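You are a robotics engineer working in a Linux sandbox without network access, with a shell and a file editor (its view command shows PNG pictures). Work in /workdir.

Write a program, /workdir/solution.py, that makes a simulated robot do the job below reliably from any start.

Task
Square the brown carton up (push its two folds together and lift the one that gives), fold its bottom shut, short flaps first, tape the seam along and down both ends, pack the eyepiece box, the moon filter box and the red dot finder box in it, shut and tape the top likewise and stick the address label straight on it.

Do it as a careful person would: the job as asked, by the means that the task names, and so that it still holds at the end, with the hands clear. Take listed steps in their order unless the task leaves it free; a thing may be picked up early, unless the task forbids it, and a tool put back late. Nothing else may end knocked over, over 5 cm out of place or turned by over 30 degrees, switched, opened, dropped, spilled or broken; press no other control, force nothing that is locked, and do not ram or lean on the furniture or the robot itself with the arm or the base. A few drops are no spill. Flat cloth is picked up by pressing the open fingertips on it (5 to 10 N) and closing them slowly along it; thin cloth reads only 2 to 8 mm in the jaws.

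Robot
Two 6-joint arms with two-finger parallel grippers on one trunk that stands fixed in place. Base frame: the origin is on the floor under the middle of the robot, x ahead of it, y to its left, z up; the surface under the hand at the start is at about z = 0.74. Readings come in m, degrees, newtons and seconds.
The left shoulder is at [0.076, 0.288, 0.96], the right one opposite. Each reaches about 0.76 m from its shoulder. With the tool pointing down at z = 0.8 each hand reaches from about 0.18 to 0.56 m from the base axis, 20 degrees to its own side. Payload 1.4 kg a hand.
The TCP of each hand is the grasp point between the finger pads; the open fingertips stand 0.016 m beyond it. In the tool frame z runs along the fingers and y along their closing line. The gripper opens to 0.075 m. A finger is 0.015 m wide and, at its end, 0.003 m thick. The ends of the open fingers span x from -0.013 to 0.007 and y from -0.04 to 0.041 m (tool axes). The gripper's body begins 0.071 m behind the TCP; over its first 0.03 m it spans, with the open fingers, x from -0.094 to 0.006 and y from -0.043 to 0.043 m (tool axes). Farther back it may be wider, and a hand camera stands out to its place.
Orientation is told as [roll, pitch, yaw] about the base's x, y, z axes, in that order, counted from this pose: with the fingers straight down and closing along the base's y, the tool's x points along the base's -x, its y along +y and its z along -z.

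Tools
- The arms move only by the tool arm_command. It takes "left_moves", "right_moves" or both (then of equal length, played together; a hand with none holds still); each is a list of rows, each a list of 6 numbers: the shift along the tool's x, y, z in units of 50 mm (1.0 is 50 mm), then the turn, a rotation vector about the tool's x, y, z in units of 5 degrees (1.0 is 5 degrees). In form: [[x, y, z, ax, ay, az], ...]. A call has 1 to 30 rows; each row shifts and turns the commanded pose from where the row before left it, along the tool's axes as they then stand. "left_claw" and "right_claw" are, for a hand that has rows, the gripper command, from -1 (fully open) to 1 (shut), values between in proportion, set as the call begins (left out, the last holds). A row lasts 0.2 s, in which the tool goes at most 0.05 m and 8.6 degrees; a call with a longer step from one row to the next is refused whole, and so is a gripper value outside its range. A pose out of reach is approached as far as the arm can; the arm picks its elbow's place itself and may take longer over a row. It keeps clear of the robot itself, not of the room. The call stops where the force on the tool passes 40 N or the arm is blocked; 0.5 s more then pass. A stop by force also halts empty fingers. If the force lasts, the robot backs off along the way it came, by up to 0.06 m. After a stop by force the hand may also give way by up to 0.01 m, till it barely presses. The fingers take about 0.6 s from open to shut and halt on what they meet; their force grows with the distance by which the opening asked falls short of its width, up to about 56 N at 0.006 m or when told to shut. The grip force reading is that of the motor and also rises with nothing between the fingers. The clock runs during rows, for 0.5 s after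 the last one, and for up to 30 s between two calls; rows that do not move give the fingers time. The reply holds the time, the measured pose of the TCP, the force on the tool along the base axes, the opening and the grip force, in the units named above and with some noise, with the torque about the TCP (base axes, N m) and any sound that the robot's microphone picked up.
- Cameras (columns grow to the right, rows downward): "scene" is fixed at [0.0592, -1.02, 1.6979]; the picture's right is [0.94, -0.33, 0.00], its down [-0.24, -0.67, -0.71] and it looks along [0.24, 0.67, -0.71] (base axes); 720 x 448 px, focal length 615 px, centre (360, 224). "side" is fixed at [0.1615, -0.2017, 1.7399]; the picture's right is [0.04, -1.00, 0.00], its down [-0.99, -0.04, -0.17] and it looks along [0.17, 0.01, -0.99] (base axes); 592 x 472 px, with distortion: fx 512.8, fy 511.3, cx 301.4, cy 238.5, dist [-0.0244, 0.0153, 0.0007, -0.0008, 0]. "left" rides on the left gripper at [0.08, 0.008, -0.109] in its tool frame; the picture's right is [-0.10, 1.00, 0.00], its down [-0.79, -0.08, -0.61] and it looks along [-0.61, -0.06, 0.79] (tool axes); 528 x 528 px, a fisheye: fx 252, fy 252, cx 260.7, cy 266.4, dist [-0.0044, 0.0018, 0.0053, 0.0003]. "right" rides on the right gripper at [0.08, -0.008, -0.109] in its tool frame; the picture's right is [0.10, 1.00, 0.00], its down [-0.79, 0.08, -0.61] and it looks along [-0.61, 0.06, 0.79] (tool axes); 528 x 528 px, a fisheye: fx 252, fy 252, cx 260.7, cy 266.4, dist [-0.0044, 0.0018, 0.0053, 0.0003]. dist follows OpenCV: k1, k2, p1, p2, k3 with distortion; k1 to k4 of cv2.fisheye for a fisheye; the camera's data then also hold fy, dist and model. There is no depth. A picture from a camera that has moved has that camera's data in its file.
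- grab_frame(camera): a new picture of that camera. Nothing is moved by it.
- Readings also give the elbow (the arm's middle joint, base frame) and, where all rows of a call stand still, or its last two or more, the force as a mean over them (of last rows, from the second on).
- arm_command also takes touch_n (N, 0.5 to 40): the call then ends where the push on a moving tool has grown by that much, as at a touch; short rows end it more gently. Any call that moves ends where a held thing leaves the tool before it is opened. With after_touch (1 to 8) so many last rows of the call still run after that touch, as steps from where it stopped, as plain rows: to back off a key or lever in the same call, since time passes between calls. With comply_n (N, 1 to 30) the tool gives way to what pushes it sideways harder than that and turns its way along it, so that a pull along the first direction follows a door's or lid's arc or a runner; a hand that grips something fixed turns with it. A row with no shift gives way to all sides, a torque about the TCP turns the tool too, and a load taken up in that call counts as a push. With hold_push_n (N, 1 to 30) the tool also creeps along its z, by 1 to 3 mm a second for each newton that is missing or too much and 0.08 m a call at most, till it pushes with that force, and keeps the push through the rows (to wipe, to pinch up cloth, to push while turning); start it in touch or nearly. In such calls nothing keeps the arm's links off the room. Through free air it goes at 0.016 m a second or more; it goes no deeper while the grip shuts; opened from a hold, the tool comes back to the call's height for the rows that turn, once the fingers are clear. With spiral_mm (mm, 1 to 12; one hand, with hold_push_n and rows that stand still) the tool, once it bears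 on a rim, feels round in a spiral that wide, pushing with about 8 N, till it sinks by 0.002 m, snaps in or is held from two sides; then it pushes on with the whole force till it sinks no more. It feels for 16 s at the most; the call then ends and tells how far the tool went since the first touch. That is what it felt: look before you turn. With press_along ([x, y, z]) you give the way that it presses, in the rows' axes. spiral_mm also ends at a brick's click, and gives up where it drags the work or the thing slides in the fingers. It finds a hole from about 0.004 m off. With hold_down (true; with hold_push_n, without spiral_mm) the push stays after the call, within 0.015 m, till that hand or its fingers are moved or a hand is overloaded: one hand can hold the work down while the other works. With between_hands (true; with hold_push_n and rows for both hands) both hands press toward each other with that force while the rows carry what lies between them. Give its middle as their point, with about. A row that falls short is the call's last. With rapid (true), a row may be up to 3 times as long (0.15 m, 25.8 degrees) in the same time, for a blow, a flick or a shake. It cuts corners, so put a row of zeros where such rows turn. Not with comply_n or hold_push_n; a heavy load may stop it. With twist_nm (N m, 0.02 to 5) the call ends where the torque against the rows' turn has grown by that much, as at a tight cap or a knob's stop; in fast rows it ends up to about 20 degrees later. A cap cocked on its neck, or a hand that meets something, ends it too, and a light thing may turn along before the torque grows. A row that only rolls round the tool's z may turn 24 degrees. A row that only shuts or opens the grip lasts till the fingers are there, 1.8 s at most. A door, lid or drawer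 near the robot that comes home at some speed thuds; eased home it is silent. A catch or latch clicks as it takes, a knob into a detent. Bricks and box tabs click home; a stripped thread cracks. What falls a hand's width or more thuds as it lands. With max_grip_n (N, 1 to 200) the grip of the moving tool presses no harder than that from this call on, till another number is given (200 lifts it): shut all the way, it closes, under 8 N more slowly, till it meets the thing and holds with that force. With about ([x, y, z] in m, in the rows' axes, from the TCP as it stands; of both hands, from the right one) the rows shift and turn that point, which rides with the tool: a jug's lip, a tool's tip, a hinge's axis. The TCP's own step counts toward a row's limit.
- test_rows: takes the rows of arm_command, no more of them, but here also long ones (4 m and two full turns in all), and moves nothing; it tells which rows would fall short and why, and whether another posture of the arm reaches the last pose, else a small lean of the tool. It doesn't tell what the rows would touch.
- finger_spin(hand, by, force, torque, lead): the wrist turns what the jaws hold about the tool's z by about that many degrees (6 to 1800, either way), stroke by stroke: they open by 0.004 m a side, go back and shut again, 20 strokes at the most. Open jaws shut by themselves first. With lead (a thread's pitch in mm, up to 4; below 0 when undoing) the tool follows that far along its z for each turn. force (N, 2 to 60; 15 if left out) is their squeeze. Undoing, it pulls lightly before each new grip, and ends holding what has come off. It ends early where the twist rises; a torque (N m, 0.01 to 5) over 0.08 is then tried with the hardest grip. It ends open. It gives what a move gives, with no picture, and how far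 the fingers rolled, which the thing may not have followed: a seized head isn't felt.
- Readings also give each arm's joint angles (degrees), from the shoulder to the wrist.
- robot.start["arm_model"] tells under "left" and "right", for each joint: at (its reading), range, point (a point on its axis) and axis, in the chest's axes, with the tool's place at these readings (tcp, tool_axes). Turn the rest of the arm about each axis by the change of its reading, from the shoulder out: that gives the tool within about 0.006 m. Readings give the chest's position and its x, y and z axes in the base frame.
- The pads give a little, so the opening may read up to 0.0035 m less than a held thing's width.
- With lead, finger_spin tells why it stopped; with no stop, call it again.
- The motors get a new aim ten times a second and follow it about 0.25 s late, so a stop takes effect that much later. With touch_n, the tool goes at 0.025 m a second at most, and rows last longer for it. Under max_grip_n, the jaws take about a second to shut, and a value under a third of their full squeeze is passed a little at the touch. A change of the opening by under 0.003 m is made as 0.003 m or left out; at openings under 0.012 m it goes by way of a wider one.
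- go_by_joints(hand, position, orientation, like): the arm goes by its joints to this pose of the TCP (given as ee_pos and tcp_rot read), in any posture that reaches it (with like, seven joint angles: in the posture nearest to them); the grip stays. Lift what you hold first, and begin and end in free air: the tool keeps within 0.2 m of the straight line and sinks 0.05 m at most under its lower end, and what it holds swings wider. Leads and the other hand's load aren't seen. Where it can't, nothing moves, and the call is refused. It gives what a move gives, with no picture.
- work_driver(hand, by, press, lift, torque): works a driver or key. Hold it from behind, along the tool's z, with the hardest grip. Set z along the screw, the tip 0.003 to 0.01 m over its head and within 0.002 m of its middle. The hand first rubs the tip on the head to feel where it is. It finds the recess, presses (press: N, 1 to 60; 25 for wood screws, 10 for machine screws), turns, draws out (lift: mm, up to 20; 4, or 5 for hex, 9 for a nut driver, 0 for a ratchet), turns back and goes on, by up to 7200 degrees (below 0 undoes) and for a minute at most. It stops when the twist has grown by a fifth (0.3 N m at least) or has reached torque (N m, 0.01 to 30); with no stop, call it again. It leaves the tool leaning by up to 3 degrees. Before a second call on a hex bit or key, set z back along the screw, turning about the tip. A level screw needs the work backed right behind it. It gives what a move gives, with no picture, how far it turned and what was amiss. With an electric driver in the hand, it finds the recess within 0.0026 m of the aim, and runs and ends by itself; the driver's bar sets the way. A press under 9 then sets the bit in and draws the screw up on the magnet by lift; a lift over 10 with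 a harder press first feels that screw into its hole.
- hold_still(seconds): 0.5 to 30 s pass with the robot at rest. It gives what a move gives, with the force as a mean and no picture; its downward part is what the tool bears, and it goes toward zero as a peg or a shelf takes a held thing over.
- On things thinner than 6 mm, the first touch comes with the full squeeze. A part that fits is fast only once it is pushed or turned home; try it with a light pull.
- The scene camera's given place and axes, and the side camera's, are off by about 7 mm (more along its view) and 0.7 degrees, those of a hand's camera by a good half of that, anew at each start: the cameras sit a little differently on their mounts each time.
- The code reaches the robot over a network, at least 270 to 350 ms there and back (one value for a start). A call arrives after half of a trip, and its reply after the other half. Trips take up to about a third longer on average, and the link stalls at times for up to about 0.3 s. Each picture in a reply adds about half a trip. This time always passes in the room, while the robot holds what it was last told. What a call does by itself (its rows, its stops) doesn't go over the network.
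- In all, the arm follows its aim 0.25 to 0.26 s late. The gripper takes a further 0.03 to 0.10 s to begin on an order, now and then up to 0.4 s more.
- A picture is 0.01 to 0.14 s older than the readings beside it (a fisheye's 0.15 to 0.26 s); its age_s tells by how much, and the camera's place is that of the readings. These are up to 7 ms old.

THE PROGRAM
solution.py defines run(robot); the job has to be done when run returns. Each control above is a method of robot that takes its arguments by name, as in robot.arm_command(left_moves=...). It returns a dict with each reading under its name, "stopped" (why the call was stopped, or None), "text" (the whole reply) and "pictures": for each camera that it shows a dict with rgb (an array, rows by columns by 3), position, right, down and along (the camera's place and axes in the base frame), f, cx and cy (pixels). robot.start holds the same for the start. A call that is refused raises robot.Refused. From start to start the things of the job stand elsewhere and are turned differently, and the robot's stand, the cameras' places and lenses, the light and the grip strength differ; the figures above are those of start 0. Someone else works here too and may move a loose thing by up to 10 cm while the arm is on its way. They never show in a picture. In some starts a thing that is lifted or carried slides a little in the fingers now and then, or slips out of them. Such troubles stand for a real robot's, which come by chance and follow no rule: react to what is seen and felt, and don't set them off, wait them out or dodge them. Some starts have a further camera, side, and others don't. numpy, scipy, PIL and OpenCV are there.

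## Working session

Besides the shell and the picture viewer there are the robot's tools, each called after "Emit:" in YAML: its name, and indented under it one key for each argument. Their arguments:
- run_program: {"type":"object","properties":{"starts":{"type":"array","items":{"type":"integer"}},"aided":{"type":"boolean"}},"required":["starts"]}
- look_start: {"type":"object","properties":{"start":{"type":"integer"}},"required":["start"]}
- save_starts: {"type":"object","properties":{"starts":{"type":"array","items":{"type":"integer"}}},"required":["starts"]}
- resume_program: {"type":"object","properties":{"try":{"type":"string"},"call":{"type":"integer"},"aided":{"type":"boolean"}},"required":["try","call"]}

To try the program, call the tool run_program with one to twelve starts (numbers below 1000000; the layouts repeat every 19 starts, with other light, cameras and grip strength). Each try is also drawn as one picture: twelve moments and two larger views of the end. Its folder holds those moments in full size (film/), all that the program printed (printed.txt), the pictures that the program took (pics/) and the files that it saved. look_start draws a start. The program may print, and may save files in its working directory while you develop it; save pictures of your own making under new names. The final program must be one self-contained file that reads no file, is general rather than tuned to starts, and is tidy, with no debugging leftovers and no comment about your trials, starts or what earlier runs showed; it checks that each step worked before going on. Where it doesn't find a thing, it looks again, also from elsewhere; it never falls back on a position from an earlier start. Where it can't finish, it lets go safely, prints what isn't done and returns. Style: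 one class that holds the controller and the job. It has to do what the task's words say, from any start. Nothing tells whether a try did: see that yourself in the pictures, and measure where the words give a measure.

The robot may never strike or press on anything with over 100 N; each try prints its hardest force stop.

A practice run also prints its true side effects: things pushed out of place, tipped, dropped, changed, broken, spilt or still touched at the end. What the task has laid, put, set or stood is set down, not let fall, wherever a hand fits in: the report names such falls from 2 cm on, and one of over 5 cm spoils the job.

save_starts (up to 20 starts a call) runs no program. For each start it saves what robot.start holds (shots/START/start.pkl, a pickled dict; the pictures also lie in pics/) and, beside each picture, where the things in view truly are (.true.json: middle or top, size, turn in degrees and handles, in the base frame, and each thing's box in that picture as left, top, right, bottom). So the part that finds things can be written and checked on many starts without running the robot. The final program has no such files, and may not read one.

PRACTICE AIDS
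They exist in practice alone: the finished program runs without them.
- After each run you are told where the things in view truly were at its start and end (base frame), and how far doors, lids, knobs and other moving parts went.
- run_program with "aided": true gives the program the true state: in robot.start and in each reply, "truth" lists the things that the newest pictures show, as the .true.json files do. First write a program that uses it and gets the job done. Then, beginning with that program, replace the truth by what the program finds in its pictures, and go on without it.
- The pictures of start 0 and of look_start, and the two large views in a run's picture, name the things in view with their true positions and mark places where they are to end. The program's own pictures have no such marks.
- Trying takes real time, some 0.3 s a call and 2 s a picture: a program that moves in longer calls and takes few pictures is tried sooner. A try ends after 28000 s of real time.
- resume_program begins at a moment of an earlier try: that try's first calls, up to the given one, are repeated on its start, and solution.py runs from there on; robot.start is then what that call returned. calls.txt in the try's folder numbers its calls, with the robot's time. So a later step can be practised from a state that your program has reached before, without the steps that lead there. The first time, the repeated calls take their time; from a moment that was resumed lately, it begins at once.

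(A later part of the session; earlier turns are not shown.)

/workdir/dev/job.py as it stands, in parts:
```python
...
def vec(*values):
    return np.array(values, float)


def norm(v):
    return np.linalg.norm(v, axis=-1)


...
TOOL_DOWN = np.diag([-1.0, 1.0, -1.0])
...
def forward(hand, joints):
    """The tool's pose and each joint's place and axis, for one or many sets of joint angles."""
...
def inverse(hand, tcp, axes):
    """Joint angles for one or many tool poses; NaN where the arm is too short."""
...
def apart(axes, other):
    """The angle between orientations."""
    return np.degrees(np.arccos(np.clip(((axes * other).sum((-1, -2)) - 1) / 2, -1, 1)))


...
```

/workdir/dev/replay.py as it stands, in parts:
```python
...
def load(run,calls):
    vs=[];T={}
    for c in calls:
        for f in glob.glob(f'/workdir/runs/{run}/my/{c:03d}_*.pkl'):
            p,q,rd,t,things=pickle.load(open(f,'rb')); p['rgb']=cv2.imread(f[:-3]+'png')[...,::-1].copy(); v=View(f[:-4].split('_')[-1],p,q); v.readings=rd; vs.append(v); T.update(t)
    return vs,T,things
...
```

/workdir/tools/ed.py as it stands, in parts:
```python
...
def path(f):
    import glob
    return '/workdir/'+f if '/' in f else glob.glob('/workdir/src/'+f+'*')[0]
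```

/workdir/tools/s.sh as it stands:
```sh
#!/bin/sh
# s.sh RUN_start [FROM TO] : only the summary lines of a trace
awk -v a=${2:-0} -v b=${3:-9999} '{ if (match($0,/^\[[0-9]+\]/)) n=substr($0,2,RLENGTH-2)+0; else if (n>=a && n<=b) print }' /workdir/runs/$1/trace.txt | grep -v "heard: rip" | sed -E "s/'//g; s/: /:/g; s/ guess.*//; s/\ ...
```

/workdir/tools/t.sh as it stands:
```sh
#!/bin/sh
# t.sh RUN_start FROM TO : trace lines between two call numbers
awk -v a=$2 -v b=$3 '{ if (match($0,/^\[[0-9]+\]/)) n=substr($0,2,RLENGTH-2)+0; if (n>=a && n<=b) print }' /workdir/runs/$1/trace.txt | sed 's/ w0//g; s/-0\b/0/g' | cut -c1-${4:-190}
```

```bash
cd /workdir && cat src/c_vision.py
```

```text
# ---------------------------------------------------------------- pictures

COLOURS = {"blue": (200, 245, 0.35), "green": (100, 170, 0.3), "orange": (16, 29, 0.7), "red": (-15, 14, 0.5)}
FAINT_EDGE = 0.025
ON_TABLE = vec(0.01, 0.01, 0, 5)


def sample(image, pixels):
    flat = np.float32(pixels).reshape(-1, 2)
    grid = np.vstack([flat, np.zeros((-len(flat) % 512 + 512, 2), np.float32)]).reshape(-1, 512, 2)
    values = cv2.remap(image, grid, None, cv2.INTER_LINEAR).reshape(-1, *image.shape[2:])
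    return values[:len(flat)].reshape(pixels.shape[:-1] + image.shape[2:])


def blur(image, sigma):
    return cv2.GaussianBlur(image, (0, 0), sigma)


def gradients(image):
    return [cv2.Sobel(image, -1, dx, 1 - dx, ksize=3, scale=1 / 8).reshape(*image.shape[:2], -1) for dx in (1, 0)]


class View:
    """A picture and its camera, whose true pose differs from the given one by a shift and a rotation vector."""

    def __init__(self, name, picture, joints):
        self.name, self.rgb, self.joints = name, picture["rgb"], joints
        self.fisheye = picture.get("model") == "fisheye"
        self.lens = vec(*picture.get("dist", [0] * 5))
        self.focus = vec(picture["f"], picture.get("fy", picture["f"]))
        self.middle = vec(picture["cx"], picture["cy"])
        self.given_eye = vec(*picture["position"])
        self.given_axes = Rotation.from_matrix(np.column_stack([picture[k] for k in ("right", "down", "along")]))
        self.error = np.zeros(6)
        self.gradient = gradients(blur(np.log(np.float32(self.rgb) + 15), 0.7))
        self.hsv = cv2.cvtColor(blur(np.float32(self.rgb) / 255, 0.7), cv2.COLOR_RGB2HSV)
        self.free, self.fields = None, {}

    @property
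    def eye(self):
        return self.given_eye + self.error[:3]

    @property
    def axes(self):
        return (Rotation.from_rotvec(self.error[3:]) * self.given_axes).as_matrix()

    def nudged(self, step):
        other = copy.copy(self)
        other.error = self.error + step
        return other

    def project(self, points):
        x, y, z = np.moveaxis((points - self.eye.astype(points.dtype)) @ self.axes.astype(points.dtype), -1, 0)
        k = self.lens.astype(points.dtype)
        if self.fisheye:
            radius = np.hypot(x, y) + 1e-9
            angle = np.arctan2(radius, z)
            scale = angle * np.polyval([k[3], k[2], k[1], k[0], 1], angle * angle) / radius
            x, y = x * scale, y * scale
        else:
            x, y = x / np.maximum(z, 0.01), y / np.maximum(z, 0.01)
            square = np.minimum(x * x + y * y, 2)
            scale = np.polyval([k[4], k[1], k[0], 1], square) + 2 * k[2] * y + 2 * k[3] * x
            x, y = x * scale + k[3] * square, y * scale + k[2] * square
        return np.stack([x, y], -1) * self.focus + self.middle

    def rays(self, pixels):
        """Directions, in the camera's own axes, that fall on the pixels."""
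        guess = (pixels - self.middle) / self.focus
        for _ in range(6):
            angle = norm(guess)[:, None] if self.fisheye else np.arctan(norm(guess))[:, None]
            rays = np.hstack([unit(guess) * np.sin(angle), np.cos(angle)])
            guess = guess + (pixels - self.project(self.eye + rays @ self.axes.T)) / self.focus
        return rays

    def mask(self, centres, radii):
        """Marks the pixels that are neither outside the lens's circle nor covered by the spheres."""
        self.free = np.zeros(self.rgb.shape[:2], np.uint8)
        self.free[4:-4, 4:-4] = 1
        if self.fisheye:
            self.free[norm(np.moveaxis(np.indices(self.free.shape)[::-1], 0, -1) - self.middle) > 1.07 * self.focus[0]] = 0
        far = norm(centres - self.eye)
        shown = (far > radii + 0.025) & ((centres - self.eye) @ self.axes[:, 2] > 0.1 * far)
        for (u, v), size in zip(self.project(centres[shown]), radii[shown] / far[shown] * self.focus[0]):
            cv2.circle(self.free, (int(u), int(v)), int(1.1 * size + 7), 0, -1)

    def sees(self, points, boxes=()):
        seen = sample(self.free, self.project(points)) > 0
        seen[seen] = ~hidden(points[seen], self.eye, boxes)
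        return seen

    def sees_edges(self, edges, boxes):
        facing = dot(edges[:, 2:], (self.eye - edges[:, 0])[:, None]).max(1) > 0
        facing[facing] = self.sees(edges[facing, 0], boxes)
        return facing

    def coloured(self, colour):
        hue, saturation, value = np.moveaxis(self.hsv, -1, 0)
        if colour == "white":
            return np.float32((saturation < 0.27) & (value > 0.6 * np.percentile(value, 98)))
        low, high, least = COLOURS[colour]
        return np.float32(((hue - low) % 360 < high - low) & (saturation > least) & (value > 0.08))

    def crossings(self, points, ways):
        """Pixels of edge points and the directions across their edges."""
        pixels = self.project(points)
        return pixels, unit(self.project(points + 0.002 * ways) - pixels)[..., ::-1] * vec(1, -1)

    def edge_fit(self, points, ways, colour, sigma):
        """How well the picture's edges, smeared by sigma pixels, run through the points along their ways."""
        if (colour, sigma) not in self.fields:
            across, down = gradients(0.3 * blur(self.coloured(colour), 1)) if colour else self.gradient
            weight = self.free / ((across ** 2 + down ** 2).sum(2) + 2 * FAINT_EDGE ** 2)
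            field = np.dstack([(across ** 2 - down ** 2).sum(2) * weight, 2 * (across * down).sum(2) * weight])
            self.fields[colour, sigma] = (blur(field, sigma) - blur(field, 3 * sigma)) * sigma
        pixels, normals = self.crossings(points, ways)
        field = sample(self.fields[colour, sigma], pixels)
        nx, ny = normals[..., 0], normals[..., 1]
        return field[..., 0] * (nx * nx - ny * ny) + field[..., 1] * 2 * nx * ny

    def nearest_edges(self, pixels, normals, reach):
        """Offset along each normal to the likeliest edge within reach, and its strength from 0 to 1."""
        offsets = np.arange(-reach - 1, reach + 1.1, 0.5 if reach < 4 else 1.0)
        tangents = normals[:, ::-1] * vec(1, -1)
        spots = (pixels[:, None, None] + offsets[:, None, None] * normals[:, None, None]
                 + vec(-3, 0, 3)[:, None] * tangents[:, None, None])
        gx, gy = (sample(image, spots) for image in self.gradient)
        nx, ny = np.float32(normals.T)[..., None, None, None]
        steep = np.maximum(norm((gx * nx + gy * ny).mean(2)) - 0.7 * norm(gx * ny - gy * nx).mean(2), 0)
        steep *= sample(self.free, spots[:, :, 1])
        before, here, after = steep[:, :-2], steep[:, 1:-1], steep[:, 2:]
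        strength = ((here >= before) & (here > after)) * here ** 2 / (here ** 2 + FAINT_EDGE ** 2)
        strength *= np.exp(-0.5 * (offsets[1:-1] / (0.6 * reach)) ** 2)
        vertex = 0.5 * (before - after) / np.minimum(before - 2 * here + after, -1e-9) * (offsets[1] - offsets[0])
        best = np.arange(len(pixels)), strength.argmax(1)
        return offsets[1:-1][best[1]] + np.clip(vertex[best], -1, 1), strength[best]


class Calibration:
    """For each arm the joints' offsets and the camera's mounting error, then the fixed camera's error."""

    FIRST = {LEFT: 0, RIGHT: 12, "scene": 24}

    def __init__(self):
        arm = np.r_[np.radians([1.5, 3, 3, 3.5, 2, 3]), [0.003, 0.003, 0.004], np.radians([0.35] * 3)]
        self.mean = np.zeros(30)
        self.spread = np.diag(np.r_[arm, arm, [0.007] * 3, np.radians([0.6] * 3)] ** 2)
        for hand in HANDS:  # Amid the workspace the offsets turn the tool but hardly shift it.
            arm, effect = forward(hand, inverse(hand, vec(0.3, 0.15 * SIDE[hand], 0.93), TOOL_DOWN)), np.zeros((3, 30))
            effect[:, self.FIRST[hand]:][:, :6] = levers(arm, arm.tcp).T
            self.update(effect, np.zeros(3), 0.003 ** 2 * np.eye(3))

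    def offsets(self, hand):
        return self.mean[self.FIRST[hand]:][:6]

    def effect(self, view):
        """How the view's error depends on the calibration."""
        rows, first = np.zeros((6, 30)), self.FIRST[view.name]
        if view.name in HANDS:
            arm = forward(view.name, view.joints)
            rows[:, first:first + 6] = np.hstack([levers(arm, view.given_eye), arm.spindles]).T
            rows[:, first + 6:first + 12] = np.kron(np.eye(2), arm.axes)
        else:
            rows[:, first:] = np.eye(6)
        return rows

    def update(self, effect, observed, noise):
        gain = self.spread @ effect.T @ np.linalg.inv(effect @ self.spread @ effect.T + noise)
        self.mean = self.mean + gain @ (observed - effect @ self.mean)
        self.spread = self.spread - gain @ effect @ self.spread

    def learn_mounting(self, views):
        """Finds the open fingertips, which stay dark in all pictures of one hand's camera."""
        view = views[0].nudged(-views[0].error)
        arm = forward(view.name, view.joints)
        brightest = np.max([each.hsv[..., 2] for each in views], 0)
        mounting = self.effect(view) * (np.arange(30) % 12 >= 6)
        for side in (-1, 1):
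            tip = arm.tcp + arm.axes @ vec(0.007, side * (OPEN / 2 + 0.0015), TIP)
            expected = view.project(tip)
            u, v = expected.astype(int) - 18
            patch = cv2.resize(brightest[v:v + 44, u:u + 36], None, fx=4, fy=4, interpolation=cv2.INTER_CUBIC)
            dark = patch < (np.percentile(patch, 10) + np.median(patch[:24])) / 2
            labels = cv2.connectedComponents(np.uint8(dark))[1]
            rows, columns = np.nonzero(labels == np.argmax(np.bincount(labels[-1], dark[-1])))
            found = vec(u + columns[rows < rows.min() + 8].mean() / 4 - 0.4, v + rows.min() / 4 - 1)
            if norm(found - expected) < 17:
                slopes = np.column_stack([view.nudged(step).project(tip) - expected for step in 1e-5 * np.eye(6)]) / 1e-5
                self.update(slopes @ mounting, found - expected, 0.7 ** 2 * np.eye(2))


class Sight:
    """Pictures of one unchanged scene, and what is known about their cameras' errors."""

    def __init__(self, views, calibration):
        self.views = views
        self.effect = np.vstack([calibration.effect(view) for view in views])
        slack = [np.r_[[0.0015] * 3, [0.005] * 3] * (1 if view.name in HANDS else 0.2) for view in views]
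        self.slack = np.diag(np.concatenate(slack) ** 2)
        self.certainty = np.linalg.inv(self.effect @ calibration.spread @ self.effect.T + self.slack)
        self.errors = self.effect @ calibration.mean
        self.views = self.with_errors(self.errors)

    def with_errors(self, errors):
        return [view.nudged(error - view.error) for view, error in zip(self.views, errors.reshape(-1, 6))]

    def teach(self, calibration):
        calibration.update(self.effect, self.errors, self.slack)

    @staticmethod
    def solve(certainty, drift, slopes, misses, weights, scale):
        """One robust Gauss-Newton step; drift is how far the unknowns already are from their prior."""
        step = np.zeros(len(drift))
        for _ in range(4):
            weighted = slopes.T * (weights / (1 + ((misses - slopes @ step) / scale) ** 2) ** 2)
            total = weighted @ slopes + certainty
            step = np.linalg.solve(total, weighted @ misses - certainty @ drift)
        return step, total

    def tie(self):
        """Turns the views so that the rays to the same features meet."""
        finder, features, pairs = cv2.SIFT_create(900, contrastThreshold=0.015), [], []
        for view in self.views:
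            points, looks = finder.detectAndCompute(cv2.cvtColor(view.rgb, cv2.COLOR_RGB2GRAY),
                                                    cv2.erode(view.free, np.ones((7, 7), np.uint8)))
            pixels = vec(*[point.pt for point in points]) - 0.25
            features.append((pixels, view.rays(pixels), np.sqrt(looks / looks.sum(1, keepdims=True))))
        for (i, a), (j, b) in itertools.combinations(enumerate(features), 2):
            unlike = 1 - a[2] @ b[2].T
            match, two = unlike.argmin(1), np.partition(unlike, 1, axis=1)[:, :2]
            good = (two[:, 0] < 0.6 * two[:, 1]) & (unlike.argmin(0)[match] == np.arange(len(match)))
            good &= norm(a[0] - b[0][match]) > 5
            if good.any() and norm(self.views[i].eye - self.views[j].eye) > 0.05:
                pairs.append((i, j, a[1][good], b[1][match[good]]))

        def skew(first, second, first_rays, second_rays):
            base, a, b = unit(second.eye - first.eye), first_rays @ first.axes.T, second_rays @ second.axes.T
            return 250 * dot(np.cross(base, a), b) / np.sqrt(2 - (a @ base) ** 2 - (b @ base) ** 2)

        errors, steps = self.errors, 1e-6 * np.eye(6)
        for scale in (16, 10, 6, 3, 1.5, 1.5):
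            views, slopes, misses, weights = self.with_errors(errors), [], [], []
            for i, j, *rays in pairs:
                miss = skew(views[i], views[j], *rays)
                slope = np.zeros((len(miss), len(views), 6))
                slope[:, i] = np.transpose([skew(views[i].nudged(step), views[j], *rays) - miss for step in steps])
                slope[:, j] = np.transpose([skew(views[i], views[j].nudged(step), *rays) - miss for step in steps])
                slopes.append(slope.reshape(len(miss), -1) / 1e-6)
                misses.append(-miss)
                weights.append(np.full(len(miss), 1 / scale ** 2 / (1 + len(miss) / 20)))
            step, total = self.solve(self.certainty, errors - self.errors, np.vstack(slopes), np.concatenate(misses),
                                     np.concatenate(weights), scale)
            errors = errors + step
        self.errors, self.certainty, self.views = errors, total, self.with_errors(errors)

    def share(self, points, colour, boxes=()):
        """The share of the sightings of the points in which they have the colour."""
        seen = [sample(view.coloured(colour), view.project(points[view.sees(points, boxes)])) for view in self.views]
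        return np.concatenate(seen + [[0]]).mean()

    def redder(self, points, beside, normal):
        """By how much all points of a face are redder than those beside them, in the view that shows that best."""
        contrasts = [0.0]
        for view in self.views:
            if unit(view.eye - points[0]) @ normal > 0.15 and view.sees(np.vstack([points, beside])).all():
                inner, outer = (np.log(sample(view.rgb, view.project(each)) + 10.0) @ vec(1, 0, -1) for each in (points, beside))
                contrasts.append(inner.min() - np.median(outer))
        return max(contrasts)

    def spot(self, colour, radius, low, high):
        """The place within the bounds that has the colour, that far around, in the most views."""
        grid = np.mgrid[tuple(slice(a, b + 1e-6, 0.008) for a, b in zip(low, high))].reshape(3, -1).T
        votes, voters = 0, 0.5
        for view in self.views:
            pixels = view.project(grid)
            size = radius * view.focus[0] / np.clip(norm((vec(*low) + high) / 2 - view.eye), 0.3, 2)
            free = sample(view.free, pixels)
            votes, voters = votes + free * sample(blur(view.coloured(colour), 0.6 * size), pixels), voters + free
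        return grid[np.argmax(votes / voters)]

    def scan(self, thing, index, values, others=()):
        """The thing with that one of the values in its state which fits the edges best."""
        def agreement(guess):
            edges, total = outline.of(guess), 0
            for view in self.views:
                seen = edges[view.sees_edges(edges, guess.boxes + list(others))]
                total += view.edge_fit(seen[:, 0], seen[:, 1], None, 2).sum()
            return total

        outline = Outline(thing, 0.012)
        return max((thing.changed(index, value) for value in values), key=agreement)

    def search(self, thing, spans, others=(), count=3):
        """Likely places of the thing within (x, y, yaw) of where it is, each after its score."""
        size = max(norm(box.centre - thing.centre) + norm(box.half) for box in thing.boxes)
        edges = Outline(thing, np.clip(size / 8, 0.008, 0.05)).of(thing)
        shifts = [np.linspace(-span, span, 2 * int(span / 0.007) + 1) for span in spans[:2]]
        shifts = np.float32([(x, y, 0) for x, y in itertools.product(*shifts)])
        yaws = np.linspace(-spans[2], spans[2], 2 * int(np.radians(spans[2]) * size / 0.01) + 1)
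        scores = np.zeros((len(yaws), len(shifts)))
        nearest = sorted(self.views, key=lambda view: -view.sees(edges[:, 0]).mean() / norm(thing.centre - view.eye))[:5]
        for row, yaw in zip(scores, yaws):
            twist, turned = turn(Z, yaw), thing.changed(3, thing.yaw + yaw)
            moved = edges @ twist.T
            moved[:, 0] += thing.centre - twist @ thing.centre
            for view in nearest:
                seen = np.float32(moved[view.sees_edges(moved, turned.boxes + list(others))])
                sigma = max(1.5, round(0.0045 * view.focus[0] / norm(thing.centre - view.eye)))
                row += view.edge_fit(seen[:, 0] + shifts[:, None], seen[:, 1], thing.colour, sigma).sum(1)
        found = []
        for _ in range(count):
            i, j = np.unravel_index(scores.argmax(), scores.shape)
            found.append((scores[i, j], thing.changed(slice(4), np.r_[thing.centre + shifts[j], thing.yaw + yaws[i]])))
            scores[np.ix_(np.radians(abs(yaws - yaws[i])) * size < 0.02, norm(shifts - shifts[j]) < 0.015)] = -np.inf
        return found

    def fit(self, things, spreads, others=(), reaches=(6, 4, 3, 2), keep=False):
        """Fits things and cameras to the edges. Returns the things and how much of each one's outline was found."""
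        outlines = [Outline(thing, 0.009) for thing in things]
        free = [np.flatnonzero(spread) for spread in spreads]
        firsts = np.cumsum([len(self.errors)] + [len(indices) for indices in free])
        prior = np.concatenate([self.errors] + [thing.state[indices] for thing, indices in zip(things, free)])
        certainty = np.diag(np.concatenate([0 * self.errors] + [vec(*s)[i] ** -2 for s, i in zip(spreads, free)]))
        certainty[:firsts[0], :firsts[0]] = self.certainty
        unknowns = prior
        for reach in reaches:
            views = self.with_errors(unknowns[:firsts[0]])
            boxes = [box for thing in things for box in thing.boxes] + list(others)
            slopes, misses, weights, scores = [], [], [], []
            for thing, outline, indices, first in zip(things, outlines, free, firsts):
                edges, found = outline.of(thing), [[0] * 10]
                moved = [outline.of(thing.changed(i, thing.state[i] + 1e-5))[:, 0] for i in indices]
                for k, view in enumerate(views):
                    seen = view.sees_edges(edges, boxes)
                    if seen.sum() < 5:
                        continue
                    points = edges[seen, 0]
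                    pixels, normals = view.crossings(points, edges[seen, 1])
                    miss, strength = view.nearest_edges(pixels, normals, reach)
                    slope = np.zeros((len(points), len(prior)))
                    for column, step in enumerate(1e-5 * np.eye(6), 6 * k):
                        slope[:, column] = dot(view.nudged(step).project(points) - pixels, normals) / 1e-5
                    for column, places in enumerate(moved, first):
                        slope[:, column] = dot(view.project(places[seen]) - pixels, normals) / 1e-5
                    slopes.append(slope)
                    misses.append(miss)
                    weights.append(strength * 0.3)
                    found.append(strength)
                scores.append(np.concatenate(found).mean())
            if not slopes:
                return things, scores
            step, total = self.solve(certainty, unknowns - prior, np.vstack(slopes), np.concatenate(misses),
                                     np.concatenate(weights), reach / 2.5)
            unknowns = unknowns + step
            things = [thing.changed(i, unknowns[first:][:len(i)]) for thing, i, first in zip(things, free, firsts)]
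        if keep:
            self.errors = unknowns[:firsts[0]]
            self.certainty = np.linalg.inv(np.linalg.inv(total)[:firsts[0], :firsts[0]])
            self.views = self.with_errors(self.errors)
        return things, scores

    def locate(self, guesses, spans, spread=ON_TABLE, others=(), count=3):
        """The best fit of a thing within (x, y, yaw) of one of the guesses, and its score."""
        likely = sorted((pair for guess in guesses for pair in self.search(guess, spans, others, count)), key=lambda pair: -pair[0])
        (best,), (score,) = max((self.fit([thing], [spread], others) for _, thing in likely[:count]), key=lambda fit: fit[1])
        return best, score
```

```bash
cd /workdir && ls runs | grep 067 && tools/s.sh 067_start2 | head -70
```

```text
067_start12
067_start17
067_start2
067_start5
067_start8
 survey eye -9,-1 y1 gun -1,4 y1 fee -12,-0 y1 car -6,2 sign 588,-126
== 16 0 t=15 
 16 drag l0.4/t18a60c76 r0.4/t18a-30c-76
 track 24 sc60 at 344,-144,746 y-100 err -5,0,-0 y0.8 W2/2 fl 0,0,0,0 {}
 24 drag l0.2/t18a120c104 r0.2/t9a-30c-75
 track 32 sc54 at 335,-148,746 y-100 err -4,-1,-0 y0.3 W2/2 fl 0,0,0,0 {}
 32 push_f l3.7/t30a80c170 r1.2/t6a-100c170
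 track 43 sc55 at 343,-132,749 y-100 err -6,-2,2 y0.8 W4/2 fl 0,0,0,0 {}
 43 drag l0.2/t18a90c180 r0.2/t9a-30c-75
 track 50 sc56 at 328,-150,749 y-100 err -7,-3,2 y0.9 W4/2 fl 0,0,0,0 {}
 50 push_f l2.6/t30a80c170 r1.2/t6a-100c170
 track 61 sc51 at 335,-135,748 y-100 err -9,-3,2 y1.8 W4/2 fl 0,0,0,0 {}
 61 drag l0.2/t18a90c180 r0.2/t9a-30c-75
 track 68 sc52 at 332,-149,748 y-101 err -7,-3,2 y1.2 W4/2 fl 0,0,0,0 {}
 68 push_f l2.8/t30a79c169 r1.2/t6a-101c169
 track 79 sc51 at 340,-134,746 y-101 err -7,-2,-0 y1.9 W2/2 fl 0,0,0,0 {}
 79 drag l0.2/t18a90c180 r0.2/t9a-30c-75
 track 86 sc54 at 331,-148,746 y-100 err -7,-2,-0 y1.0 W2/2 fl 0,0,0,0 {}
 86 push_f l3.4/t30a80c170 r1.2/t6a-100c170
 track 97 sc57 at 338,-134,747 y-101 err -5,-2,1 y1.3 W3/2 fl 0,0,0,0 {}
 97 drag l0.2/t18a90c180 r0.2/t9a-30c-75
 track 104 sc56 at 331,-149,747 y-100 err -6,-4,1 y1.1 W3/2 fl 0,0,0,0 {}
 104 push_f l2.8/t30a80c170 r1.2/t6a-100c170
 track 115 sc54 at 338,-134,748 y-101 err -6,-1,1 y1.4 W3/2 fl 0,0,0,0 {}
 115 drag l0.2/t18a90c180 r0.2/t9a-30c-75
 track 122 sc53 at 330,-149,748 y-100 err -9,-3,1 y1.0 W3/2 fl 0,0,0,0 {}
 122 push_f l2.9/t30a80c170 r1.2/t6a-100c170
 track 133 sc51 at 338,-133,746 y-100 err -8,-3,-0 y1.8 W2/2 fl 0,0,0,0 {}
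 133 drag l0.2/t18a90c180 r0.2/t9a-30c-75
 track 140 sc51 at 330,-149,746 y-100 err -8,-3,-0 y0.8 W2/2 fl 0,0,0,0 {}
 140 push_f l2.8/t30a80c170 r1.2/t6a-100c170
 track 151 sc55 at 339,-134,749 y-101 err -6,-5,2 y1.0 W4/2 fl 0,0,0,0 {}
 151 drag l0.3/t18a90c180 r0.2/t9a-30c-75
 track 158 sc56 at 329,-150,749 y-100 err -6,-5,2 y0.6 W4/2 fl 0,0,0,0 {}
 158 push_f l2.6/t30a80c170 r1.2/t6a-100c170
 track 169 sc57 at 337,-135,749 y-101 err -6,-5,3 y0.8 W4/2 fl 0,0,0,0 {}
 169 drag l0.3/t18a90c180 r0.2/t9a-30c-75
 track 176 sc57 at 329,-150,749 y-100 err -7,-6,3 y1.2 W4/2 fl 0,0,0,0 {}
 176 push_f l2.7/t30a80c170 r1.2/t6a-100c170
 track 187 sc56 at 336,-136,749 y-100 err -6,-4,3 y0.6 W5/2 fl 0,0,0,0 {}
 let go at 187
 track 192 sc57 at 336,-136,749 y-101 err -7,-4,3 y0.5 W5/2 fl 0,0,0,0 {}
 192 drag l0.3/t18a90c180 r0.2/t9a-30c-75
 track 199 sc56 at 331,-149,749 y-100 err -7,-6,3 y0.6 W5/2 fl 0,0,0,0 {}
 199 push_f l2.7/t30a80c170 r1.2/t6a-100c170
 track 210 sc52 at 337,-133,748 y-103 err -7,-2,2 y0.2 W4/2 fl 0,0,0,0 {}
 210 drag l0.3/t18a90c180 r0.2/t9a-30c-75
 track 217 sc56 at 330,-148,748 y-98 err -7,-3,2 y0.4 W4/2 fl 0,0,0,0 {}
 217 push_f l3.6/t30a89c172 r1.2/t6a-98c172
 track 229 sc52 at 323,-196,809 y-97 err -5,1,-1 y0.7 W61/62 fl 0,0,0,0 {}
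 229 overbe l0.4/t54a90c180 r2.4/t5a173c-97
 track 238 sc52 at 329,-177,818 y-97 err -5,-3,-0 y0.1 W87/85 fl 0,0,0,0 {}
== 238 1 t=625 
 238 stand_ l3.7/t28a-0c-0 r0.5/t27a150c-93
 track 254 sc57,21 at 407,-111,866 y128 err -6,-0,0 y0.1 W82/82 fl 1,2,0,0 {}
== 254 2 t=661 
 254 bend l1.0/t27a170c-147 r0.9/t54a-101c-131
 track 270 sc55 at 414,-115,866 y128 err -1,1,0 y1.3 W84/87 fl 2,49,-2,1 {lB:48}
 270 bend r7.9/t54a-135c-135 l0.2/t54a68c-148
 > stopped in row 1 (right hand):the arm was blocked; the commanded pose is now the measured one
 track 291 sc53 at 406,-115,866 y128 err -4,-3,0 y0.3 W88/90 fl -0,50,-1,31 {lB:48, rB:33}
 291 bend l0.6/t36a160c-176 r4.6/t45a-103c-126
 track 311 sc54 at 401,-107,866 y127 err -5,0,0 y0.3 W88/87 fl 0,93,-3,84 {lB:86, rB:87}
== 311 3 t=755 
 311 bend l0.2/t63a105c171 r0.2/t27a-130c-44
 track 333 sc54 at 387,-126,866 y124 err -4,-3,0 y0.8 W89/89 fl 16,95,-3,84 {lB:85, bB:17, rB:87}
 let go at 333
 > right hand out of reach, approached as far as the arm can:row 3 (row 3:joint 4 at its end (1 is at the shoulder); short by 0.01
 > right hand out of reach, approached as far as the arm can:row 2 (row 2:joint 4 at its end (1 is at the shoulder); short by 0.01
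 track 341 sc61 at 386,-124,866 y124 err -4,-2,0 y0.8 W89/89 fl 16,85,1,85 {lB:85, bB:17, rB:87}
```

```bash
cd /workdir && tools/t.sh 067_start2 50 58 170; echo; tools/t.sh 067_start2 217 226 170; echo; for s in 5 8 12 17; do grep "push_f" runs/067_start$s/trace.txt | sed -n 2,8p | sed 's/ w0//g' | cut -c1-160; echo; done
```

```text
[51] 134 travel |l 360,46,779 e2,-2,4 F1,0,1 |r 289,-340,787 e2,0,3 F-1,0,2 
[52] 136 feel |l 358,52,749 e2,-4,7 F0,1,4 |r 289,-340,760 e2,1,3 F0,-1,1 
[53] 138 push_f |l 358,47,748 e3,11,2 F-1,4,4 |r 293,-307,759 e-11,-26,0 F-3,-7,2 C=353,-60,742,-101,0
[54] 142 push_f |l 364,39,753 e26,83,-65 F3,23,0 |r 297,-304,776 e-20,-89,-31 F-5,-22,0 C=358,-61,748,-102,2
[55] 144 push_f |l 365,48,750 e14,34,-19 F1,10,2 |r 298,-287,853 e-21,-56,-9 F-4,-15,3 C=359,-53,770,-102,15
[56] 147 push_f |l 365,51,749 e10,-2,6 F1,2,3 |r 294,-314,758 e1,-2,3 F0,0,1 C=359,-58,742,-102,0
[57] 148 push_f |l 365,73,764 e-1,-2,-5 F2,-1,-1 |r 291,-334,779 e-2,3,-3 F0,1,-1 
[58] 152 travel |l 369,-1,921 e1,2,-11 F1,0,0 |r 317,-211,981 e-1,-3,-5 F1,0,0 
  track 61 sc51 at 335,-135,748 y-100 err -9,-3,2 y1.8 W4/2 fl 0,0,0,0 {} guess 7,15,2 y0
  61 drag l0.2/t18a90c180 r0.2/t9a-30c-75

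[218] 582 travel |l 358,48,780 e1,-2,4 F0,-1,0 |r 301,-339,784 e3,1,1 F0,0,0 
[219] 583 feel |l 354,54,749 e-1,-3,7 F0,0,3 |r 300,-340,756 e3,1,1 F0,0,2 
[220] 586 push_f |l 355,43,751 e-2,6,2 F0,4,6 |r 304,-314,756 e-2,-33,2 F0,-10,6 C=349,-64,742,-98,0
[221] 590 push_f |l 356,35,755 e19,84,-69 F4,24,-2 |r 304,-310,774 e-11,-91,-29 F-5,-24,1 W=9
[222] 592 push_f |l 356,41,751 e10,32,-18 F4,9,0 |r 308,-277,853 e-13,-39,-6 F-1,-9,6 W=43
[223] 596 push_f |l 341,-50,753 e2,4,-5 F1,1,0 |r 319,-205,879 e-8,-8,-2 F-1,-2,0 C=335,-162,748,-99,3 W=122
[224] 598 push_f |l 337,-45,752 e-4,1,-7 F2,-1,0 |r 296,-353,876 e1,1,-3 F-1,0,1 C=333,-162,742,-98,0 W=62
[225] 600 push_f |l 335,-24,768 e-2,-1,-5 F2,-2,-2 |r 294,-373,894 e0,3,-7 F0,0,0 
[226] 603 travel |l 352,-37,982 e-2,1,-7 F0,1,-1 |r 241,-203,1041 e1,2,-6 F1,-1,-1 
  track 229 sc52 at 323,-196,809 y-97 err -5,1,-1 y0.7 W61/62 fl 0,0,0,0 {} guess 8,-4,-3 y0
  229 overbe l0.4/t54a90c180 r2.4/t5a173c-97

[26] 74 push_f |l 403,-10,754 e3,13,3 F-2,4,2 |r 374,-372,759 e-1,-29,-3 F0,-8,0 C=403,-118,742,-96,0
[27] 78 push_f |l 408,-18,757 e19,99,-73 F4,23,-0 |r 373,-366,781 e10,-106,-29 F-2,-24,2 C=407,-119,742,-97,0 W=10
[28] 80 push_f |l 409,-12,755 e5,37,-19 F2,6,-0 |r 378,-328,862 e-2,-40,-3 F-2,-6,4 C=405,-119,742,-96,0 W=47
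[29] 85 push_f |l 396,-105,756 e3,4,-5 F0,1,-1 |r 384,-262,887 e1,-9,4 F0,-2,1 C=392,-217,747,-96,2 W=120
[30] 87 push_f |l 393,-100,753 e-2,1,-5 F0,-0,-0 |r 367,-413,885 e-1,1,-2 F-2,0,0 C=389,-218,742,-95,0 W=60
[31] 89 push_f |l 392,-79,769 e-2,-2,-7 F-0,1,0 |r 362,-434,904 e-2,1,0 F-2,1,-0 

[33] 94 push_f |l 335,35,752 e-5,12,-2 F-1,4,3 |r 381,-324,763 e3,-29,-2 F2,-8,1 C=360,-70,742,-84,0
[34] 97 push_f |l 344,30,756 e-25,88,-83 F-5,26,-1 |r 377,-319,784 e33,-104,-30 F2,-26,2 C=363,-71,742,-85,0 W=10
[35] 100 push_f |l 343,35,753 e-12,33,-22 F-1,8,2 |r 375,-282,865 e5,-41,-3 F-0,-9,5 W=47
[36] 104 push_f |l 347,-57,755 e1,4,-6 F0,-0,-2 |r 369,-213,891 e2,-7,4 F-1,-2,1 C=370,-168,748,-85,3 W=121
[37] 107 push_f |l 345,-54,756 e-1,0,-5 F1,-1,-1 |r 381,-362,891 e-3,3,1 F0,0,0 C=367,-169,742,-84,0 W=61
[38] 108 push_f |l 341,-33,773 e0,-2,-5 F1,-2,-2 |r 379,-381,908 e-4,4,-3 F-2,0,-0 

[35] 90 push_f |l 372,45,755 e2,6,4 F-1,4,2 |r 332,-316,755 e-4,-35,2 F-0,-9,4 C=370,-64,742,-97,0
[36] 94 push_f |l 380,36,759 e14,89,-62 F3,23,-1 |r 333,-311,777 e-6,-96,-27 F-4,-24,2 W=11
[37] 96 push_f |l 379,42,756 e5,33,-18 F0,8,0 |r 339,-274,858 e-9,-37,-3 F-1,-9,5 W=46
[38] 101 push_f |l 363,-49,756 e3,3,-6 F2,1,-1 |r 345,-206,883 e-8,-8,-0 F-0,-1,1 C=355,-162,747,-97,1 W=120 lT=2
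[39] 103 push_f |l 362,-46,754 e2,-1,-2 F0,1,-0 |r 320,-356,881 e-1,1,-2 F-0,1,-0 C=355,-163,742,-96,0 W=60
[40] 104 push_f |l 361,-24,767 e-2,0,-9 F0,-1,-1 |r 315,-377,900 e-4,1,-6 F-1,0,-1 

[26] 57 push_f |l 353,-2,756 e-0,13,2 F-1,5,4 |r 316,-366,754 e-1,-32,-1 F-0,-8,2 C=357,-112,742,-97,0
[27] 60 push_f |l 356,-9,760 e6,94,-71 F0,26,1 |r 316,-361,775 e15,-99,-25 F-2,-24,2 C=359,-114,743,-97,0 W=10
[28] 62 push_f |l 357,-4,757 e-1,36,-18 F1,7,0 |r 324,-325,856 e0,-38,-3 F-1,-9,4 W=45
[29] 67 push_f |l 345,-96,758 e2,4,-6 F1,1,-1 |r 330,-255,883 e2,-6,3 F-0,-2,2 C=346,-212,747,-98,2 W=120
[30] 69 push_f |l 343,-92,756 e-1,0,-5 F0,-1,-1 |r 309,-404,883 e-0,2,1 F-1,1,-1 C=344,-212,742,-97,0 W=60
[31] 71 push_f |l 343,-71,772 e-1,-1,-7 F0,-1,-1 |r 307,-424,903 e1,2,-1 F-2,1,0 
```

```bash
cd /workdir; grep -B1 -h "was blocked" runs/*/trace.txt runs/*/printed.txt 2>/dev/null | grep -v "^--" | grep -v "was blocked" | sed 's/ w0//g' | cut -c1-150 | tail -22
```

```text
[80] 210 push_f |l 451,22,762 e19,130,-82 F-0,0,-0 |r 451,-345,772 e30,-152,-34 F1,-1,1 C=459,-86,742,-91,0
[285] 712 bend |l 346,-16,912 e-17,10,1 F1,0,1 |r 459,-134,955 e76,-1,83 F2,0,2 w30 rB=50 bB=-2 fB=-3
[96] 216 bend |l 362,-21,918 e-16,7,10 F-0,2,1 |r 474,-141,958 e78,-18,70 F0,-1,1 w30 C=382,-159,866,-45,90 rB=51 W=86 bB=-2 fB=-2
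[185] hold |l 376,-104,954 e0,0,0 r0,0,0 F1,0,3 w68 STOP stopped in row 18 (left hand): the arm w bB=68 fB=70 G=595,-312,1024,149,87
  76 push_f l9.1/t31a75c179 r9.3/t6a-91c179
```

```bash
cd /workdir && tools/t.sh 067_start2 272 287 170; echo; tools/t.sh 067_start2 313 329 170
```

```text
[272] 696 settle |l 336,-8,914 e1,2,3 F0,0,0 |r 467,-211,968 e2,0,2 F0,0,0 w30 
[273] 697 settle |l 338,-9,914 e-2,3,-1 F-2,0,0 |r 467,-211,971 e0,0,-9 F0,1,-1 w30 
[274] 699 bend |l 346,-20,917 e-9,9,-4 F-2,5,-1 |r 451,-189,971 e20,-17,-2 F2,-3,0 w30 C=349,-156,867,-53,90 rB=11 W=85
[275] 700 bend |l 344,-21,917 e-10,10,-6 F-3,6,0 |r 453,-174,978 e30,-23,9 F1,-5,0 w31 C=355,-158,872,-49,90 rB=19
[276] 701 bend |l 342,-19,914 e-8,6,-2 F-2,4,2 |r 452,-164,976 e35,-19,13 F5,-5,3 w30 C=357,-155,872,-47,90 rB=27
[277] 702 bend |l 340,-17,913 e-11,5,0 F-4,4,2 |r 449,-158,966 e34,-17,15 F5,-4,3 w30 C=356,-153,869,-47,90 rB=35
[278] 704 bend |l 340,-17,913 e-14,6,-1 F-5,4,2 |r 446,-153,957 e34,-17,16 F4,-3,3 w30 C=355,-152,866,-47,90 rB=44
[279] 705 bend |l 341,-16,913 e-14,6,0 F-4,3,1 |r 447,-148,952 e36,-18,21 F4,-4,4 w30 C=357,-152,866,-46,90 rB=50
[280] 706 bend |l 342,-16,912 e-15,7,0 F-6,5,2 |r 448,-143,951 e44,-18,31 F4,-5,5 w30 C=359,-151,866,-45,90 rB=52 bB=-4 bT=2
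[281] 707 bend |l 343,-16,912 e-18,7,0 F-9,5,3 |r 448,-138,952 e54,-15,44 F6,-5,6 w30 
[282] 708 bend |l 344,-16,912 e-19,8,0 F-8,6,2 |r 448,-135,953 e63,-13,56 F5,-5,8 w30 fB=-5
[283] 710 bend |l 348,-17,911 e-17,9,-1 F-5,6,0 |r 447,-132,945 e64,-5,66 F0,-4,12 w30 C=363,-152,866,-46,90 rB=62 bB=-8
[284] 711 bend |l 348,-17,911 e-15,8,0 F-4,6,2 |r 449,-132,943 e64,0,72 F0,-4,12 w30 
[285] 712 bend |l 346,-16,912 e-17,10,1 F1,0,1 |r 459,-134,955 e76,-1,83 F2,0,2 w30 rB=50 bB=-2 fB=-3
     > stopped in row 1 (right hand): the arm was blocked; the commanded pose is now the measured one
[287] 716 bend |l 334,-4,929 e3,-4,-6 F0,1,0 |r 447,-168,994 e-7,3,-19 F0,0,-1 w30 C=350,-159,866,-52,90 rB=33 W=90

[313] 761 settle |l 469,-49,1000 e3,1,10 F0,0,1 w30 |r 304,-165,944 e-10,-2,0 F0,0,1 
[314] 762 settle |l 468,-49,996 e4,1,4 F1,-2,1 w30 |r 314,-162,948 e-12,-2,-6 F-1,-1,-1 
[315] 764 settle |l 467,-49,996 e4,0,0 F0,0,0 w30 |r 317,-162,949 e-11,-2,-6 F-1,0,-2 
[316] 765 bend |l 443,-61,988 e24,8,0 F5,2,-1 w30 |r 331,-150,955 e-25,-15,-18 F-3,-4,-1 fB=4 bB=7 W=88
[317] 767 bend |l 437,-69,985 e39,9,18 F4,5,4 w30 |r 330,-152,955 e-28,-16,-23 F-1,-3,0 C=339,-154,866,-53,90 bB=13 bT=0
[318] 768 bend |l 433,-76,985 e39,9,20 F5,2,4 w30 |r 325,-157,953 e-23,-12,-14 F-4,-2,0 C=335,-158,866,-54,90 fT=4
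[319] 770 bend |l 431,-84,984 e43,6,28 F7,2,5 w30 |r 321,-159,948 e-21,-9,-8 F-3,-2,1 C=331,-161,866,-56,90
[320] 771 bend |l 428,-86,983 e49,7,35 F7,3,5 w30 |r 319,-160,942 e-27,-14,-17 F-4,-2,0 
[321] 772 bend |l 425,-89,981 e55,6,42 F7,5,6 w30 |r 318,-160,942 e-31,-16,-20 F-5,-3,0 C=328,-163,866,-56,90 bB=15 fT=7
[322] 773 bend |l 419,-94,979 e58,3,49 F6,3,6 w30 |r 317,-161,943 e-35,-18,-22 F-5,-4,0 bB=22
[323] 775 bend |l 416,-96,973 e55,1,64 F4,5,7 w30 |r 318,-160,943 e-37,-19,-24 F-7,-3,0 bB=30
[324] 776 bend |l 418,-100,971 e55,-3,73 F2,5,11 w30 |r 321,-160,944 e-38,-21,-25 F-6,-3,-3 C=330,-164,866,-58,90 bB=32 fT=2
[325] 777 bend |l 420,-101,970 e53,-8,81 F3,4,10 w30 |r 321,-159,947 e-38,-23,-26 F-6,-4,-2 
[326] 778 bend |l 420,-100,970 e53,-10,75 F3,1,8 w30 |r 320,-158,948 e-39,-24,-27 F-4,-4,-1 
[327] 779 bend |l 420,-100,970 e54,-13,72 F6,0,7 w30 |r 320,-157,950 e-39,-25,-27 F-4,-3,-2 
[329] 784 bend |l 444,-68,1019 e0,-2,-7 F2,-1,0 w30 |r 302,-169,968 e-8,-2,-7 F0,0,-1 C=326,-164,866,-57,90 fB=1 bB=17
```

```bash
cd /workdir && cat > /tmp/blk.py <<'E'
import sys,glob,pickle
sys.path.insert(0,'/workdir/dev')
from job import *
np.set_printoptions(precision=0,suppress=True,linewidth=200)
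rows=[]
for f in sorted(glob.glob('/workdir/runs/*/log.pkl')):
    fh=open(f,'rb')
    while True:
        try: rec=pickle.load(fh)
        except Exception: break
        if len(rec)!=4: continue
        n,c,aim,r=rec
        if c!='arm_command': continue
        for h in HANDS:
            ax=Rotation.from_euler("xyz", r[f"{h}_tcp_rot"], degrees=True).as_matrix() @ TOOL_DOWN
            q=inverse(h,vec(*r[f'{h}_ee_pos']),ax); a=forward(h,aim[h])
            lag=norm(a.tcp-r[f'{h}_ee_pos'])
            if lag>.085: rows.append((lag,f.split('/')[3],n,h,apart(a.axes,ax),np.degrees(aim[h]-q),norm(vec(*r[h+'_force'])),(r['stopped'] or '')[:45]))
rows.sort(key=lambda r:-r[0])
for r in rows[:14]+sorted(rows[14:],key=lambda r:-r[4])[:6]: print(f'{r[0]*1000:.0f}',r[1],r[2],r[3],f'ang {r[4]:.0f}',r[5],f'F{r[6]:.0f}',r[7])
E
python /tmp/blk.py
```

```text
Traceback (most recent call last):
AttributeError: 'tuple' object has no attribute 'transpose'

During handling of the above exception, another exception occurred:

Traceback (most recent call last):
  File "/tmp/blk.py", line 16, in <module>
    q=inverse(h,vec(*r[f'{h}_ee_pos']),ax); a=forward(h,aim[h])
                                              ~~~~~~~^^^^^^^^^^
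  File "/workdir/dev/job.py", line 111, in forward
    q = np.moveaxis(joints, -1, 0)[..., None]
        ~~~~~~~~~~~^^^^^^^^^^^^^^^
ValueError: setting an array element with a sequence. The requested array has an inhomogeneous shape after 2 dimensions. The detected shape was (2, 3) + inhomogeneous part.
```

```bash
cd /workdir && sed -i 's/        for h in HANDS:/        if isinstance(aim["left"],tuple): break\n        for h in HANDS:/' /tmp/blk.py && python /tmp/blk.py
```

```text
159 052_start7 80 right ang 36 [  7.  -0.   1.   6. -35.   8.] F2 stopped in row 16 (right hand): the arm was b
155 052_start7 80 left ang 33 [  8.  -2.  -2. -19. -26.   7.] F1 stopped in row 16 (right hand): the arm was b
135 052_start4 60 left ang 31 [  7.  -1.  -2.  -6. -27.   6.] F27 
134 050_start4 34 left ang 29 [  5.  -2.  -4. -18. -17.   6.] F28 
126 053_start7 27 right ang 25 [  7.   0.   1.   5. -25.   6.] F23 
126 052_start4 27 left ang 26 [  7.  -1.  -2. -10. -21.   6.] F26 
125 053_start7 27 left ang 26 [  6.  -2.  -3. -14. -18.   5.] F25 
124 067_start5 27 left ang 26 [  6.  -2.  -3. -13. -19.   5.] F24 
124 050_start4 33 left ang 26 [  5.  -2.  -4. -17. -16.   5.] F24 
124 067_start8 34 left ang 28 [  4.  -2.  -5. -18. -16.   5.] F26 
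123 052_start18 27 left ang 27 [  5.  -1.  -4. -14. -20.   5.] F25 
120 052_start4 60 right ang 30 [  6.  -1.  -2.  -7. -29.   7.] F28 
120 053_start4 27 left ang 25 [  6.  -1.  -3. -11. -20.   5.] F24 
118 067_start17 27 left ang 26 [  5.  -1.  -4. -14. -18.   5.] F26 
116 050_start4 34 right ang 28 [  6.   1.   2.   7. -26.   7.] F26 
104 052_start18 27 right ang 26 [  5.   0.   1.   4. -26.   6.] F25 
108 050_start4 33 right ang 26 [  5.   1.   2.   7. -24.   6.] F25 
104 067_start17 27 right ang 26 [  5.  -0.   1.   6. -25.   6.] F24 
113 067_start8 34 right ang 26 [  6.   0.   1.   7. -25.   6.] F26 
108 052_start4 27 right ang 26 [  6.  -1.  -0.   1. -26.   6.] F27 
```

```bash
cd /workdir && sed -i 's/^for r in rows.*: print/for r in [r for r in rows if r[7] or r[1]=="067_start2" and r[2] in (283,284,325,326)]: print/; s/lag>.085/lag>.06/' /tmp/blk.py && python /tmp/blk.py; python - <<'E'
import pickle
fh=open('/workdir/runs/067_start2/log.pkl','rb')
while True:
    n,c,aim,r=pickle.load(fh)
    if n in(284,285): print(r['right_joint angles'], r['stopped'], r['right_moment'])
    if n>285: break
E
```

```text
159 052_start7 80 right ang 36 [  7.  -0.   1.   6. -35.   8.] F2 stopped in row 16 (right hand): the arm was b
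155 052_start7 80 left ang 33 [  8.  -2.  -2. -19. -26.   7.] F1 stopped in row 16 (right hand): the arm was b
112 067_start2 285 right ang 23 [ 1.  2.  3. 16. -6.  2.] F3 stopped in row 1 (right hand): the arm was bl
106 067_start8 96 right ang 22 [ 2.  2.  3. 13. -8.  4.] F1 stopped in row 2 (right hand): the arm was bl
97 067_start2 325 left ang 19 [ 2.  4.  3. 11. -4.  1.] F11 
97 067_start2 284 right ang 19 [ 1.  3.  3. 12. -5.  2.] F13 
93 067_start2 326 left ang 18 [ 2.  3.  3. 11. -5.  1.] F9 
92 067_start2 283 right ang 18 [ 1.  2.  3. 10. -6.  2.] F12 
74 051_start18 29 right ang 4 [11.  3. -4. -3. -3. 12.] F2 stopped in row 4 (left hand): the force on th
72 051_start18 29 left ang 26 [  3.  11.   3. -35. -20.  14.] F1 stopped in row 4 (left hand): the force on th
[19.7, 0.0, 0.0, 136.5, -18.8, 77.4, -15.1] None [-0.34, 0.0, -0.13]
[19.1, -0.1, 0.0, 136.9, -23.2, 77.6, -15.9] stopped in row 1 (right hand): the arm was blocked; the commanded pose is now the measured one [-0.01, -0.07, -0.05]
```

```bash
cd /workdir && cat > /tmp/blk2.py <<'E'
exec(open('/tmp/blk.py').read().split('rows=[]')[0])
rows=[]
for f in sorted(glob.glob('/workdir/runs/*/log.pkl')):
    fh=open(f,'rb')
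    while True:
        try: rec=pickle.load(fh)
        except Exception: break
        if len(rec)!=4: continue
        n,c,aim,r=rec
        if c!='arm_command': continue
        if isinstance(aim["left"],tuple): break
        for h in HANDS:
            ax=Rotation.from_euler("xyz", r[f"{h}_tcp_rot"], degrees=True).as_matrix() @ TOOL_DOWN
            q=inverse(h,vec(*r[f'{h}_ee_pos']),ax); a=forward(h,aim[h]); m=forward(h,q)
            lag=norm(a.tcp-m.tcp)
            if lag>.08: rows.append((norm(a.pivots[4]-m.pivots[4]),f.split('/')[3],n,h,lag,norm(a.pivots[3]-m.pivots[3]),abs(a.tcp-m.tcp).max(),(a.tcp-m.tcp)@m.axes,(r['stopped'] or '')[:25]))
rows.sort(key=lambda r:-r[0])
for r in rows[:10]+[r for r in rows[10:] if r[-1] or r[2] in(284,325)]: print(f'head {r[0]*1000:.0f}',r[1],r[2],r[3],f'lag {r[4]*1000:.0f} wrist {r[5]*1000:.0f} max {r[6]*1000:.0f}',r[7]*1000,r[8])
E
python /tmp/blk2.py
```

```text
head 109 059_start4 218 right lag 111 wrist 101 max 111 [-91. -62. -17.] 
head 105 065_start4 536 right lag 105 wrist 107 max 92 [ 87. -59.   9.] 
head 98 059_start4 219 left lag 100 wrist 98 max 79 [-81. -27. -53.] 
head 96 059_start4 216 right lag 83 wrist 89 max 78 [46. 69.  4.] 
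head 82 052_start7 80 left lag 155 wrist 72 max 130 [  13. -154.  -11.] stopped in row 16 (right 
head 82 066_start4 478 right lag 92 wrist 72 max 91 [-79. -47.  -5.] 
head 78 065_start4 479 right lag 88 wrist 70 max 86 [-75. -45.  -5.] 
head 71 050_start4 34 left lag 134 wrist 48 max 100 [ -10. -132.  -21.] 
head 69 067_start12 211 left lag 91 wrist 63 max 74 [83.  7. 38.] 
head 69 053_start7 27 left lag 125 wrist 57 max 103 [  -2. -125.   -8.] 
head 58 052_start7 80 right lag 159 wrist 57 max 152 [ 30. 152. -35.] stopped in row 16 (right 
head 53 067_start2 325 left lag 97 wrist 32 max 81 [96. 12. -9.] 
head 48 067_start2 285 right lag 112 wrist 21 max 83 [ 92.  59. -26.] stopped in row 1 (right h
head 46 067_start8 96 right lag 106 wrist 25 max 78 [ 83.  64. -17.] stopped in row 2 (right h
head 44 067_start2 284 right lag 97 wrist 23 max 72 [ 82.  48. -15.] 
```

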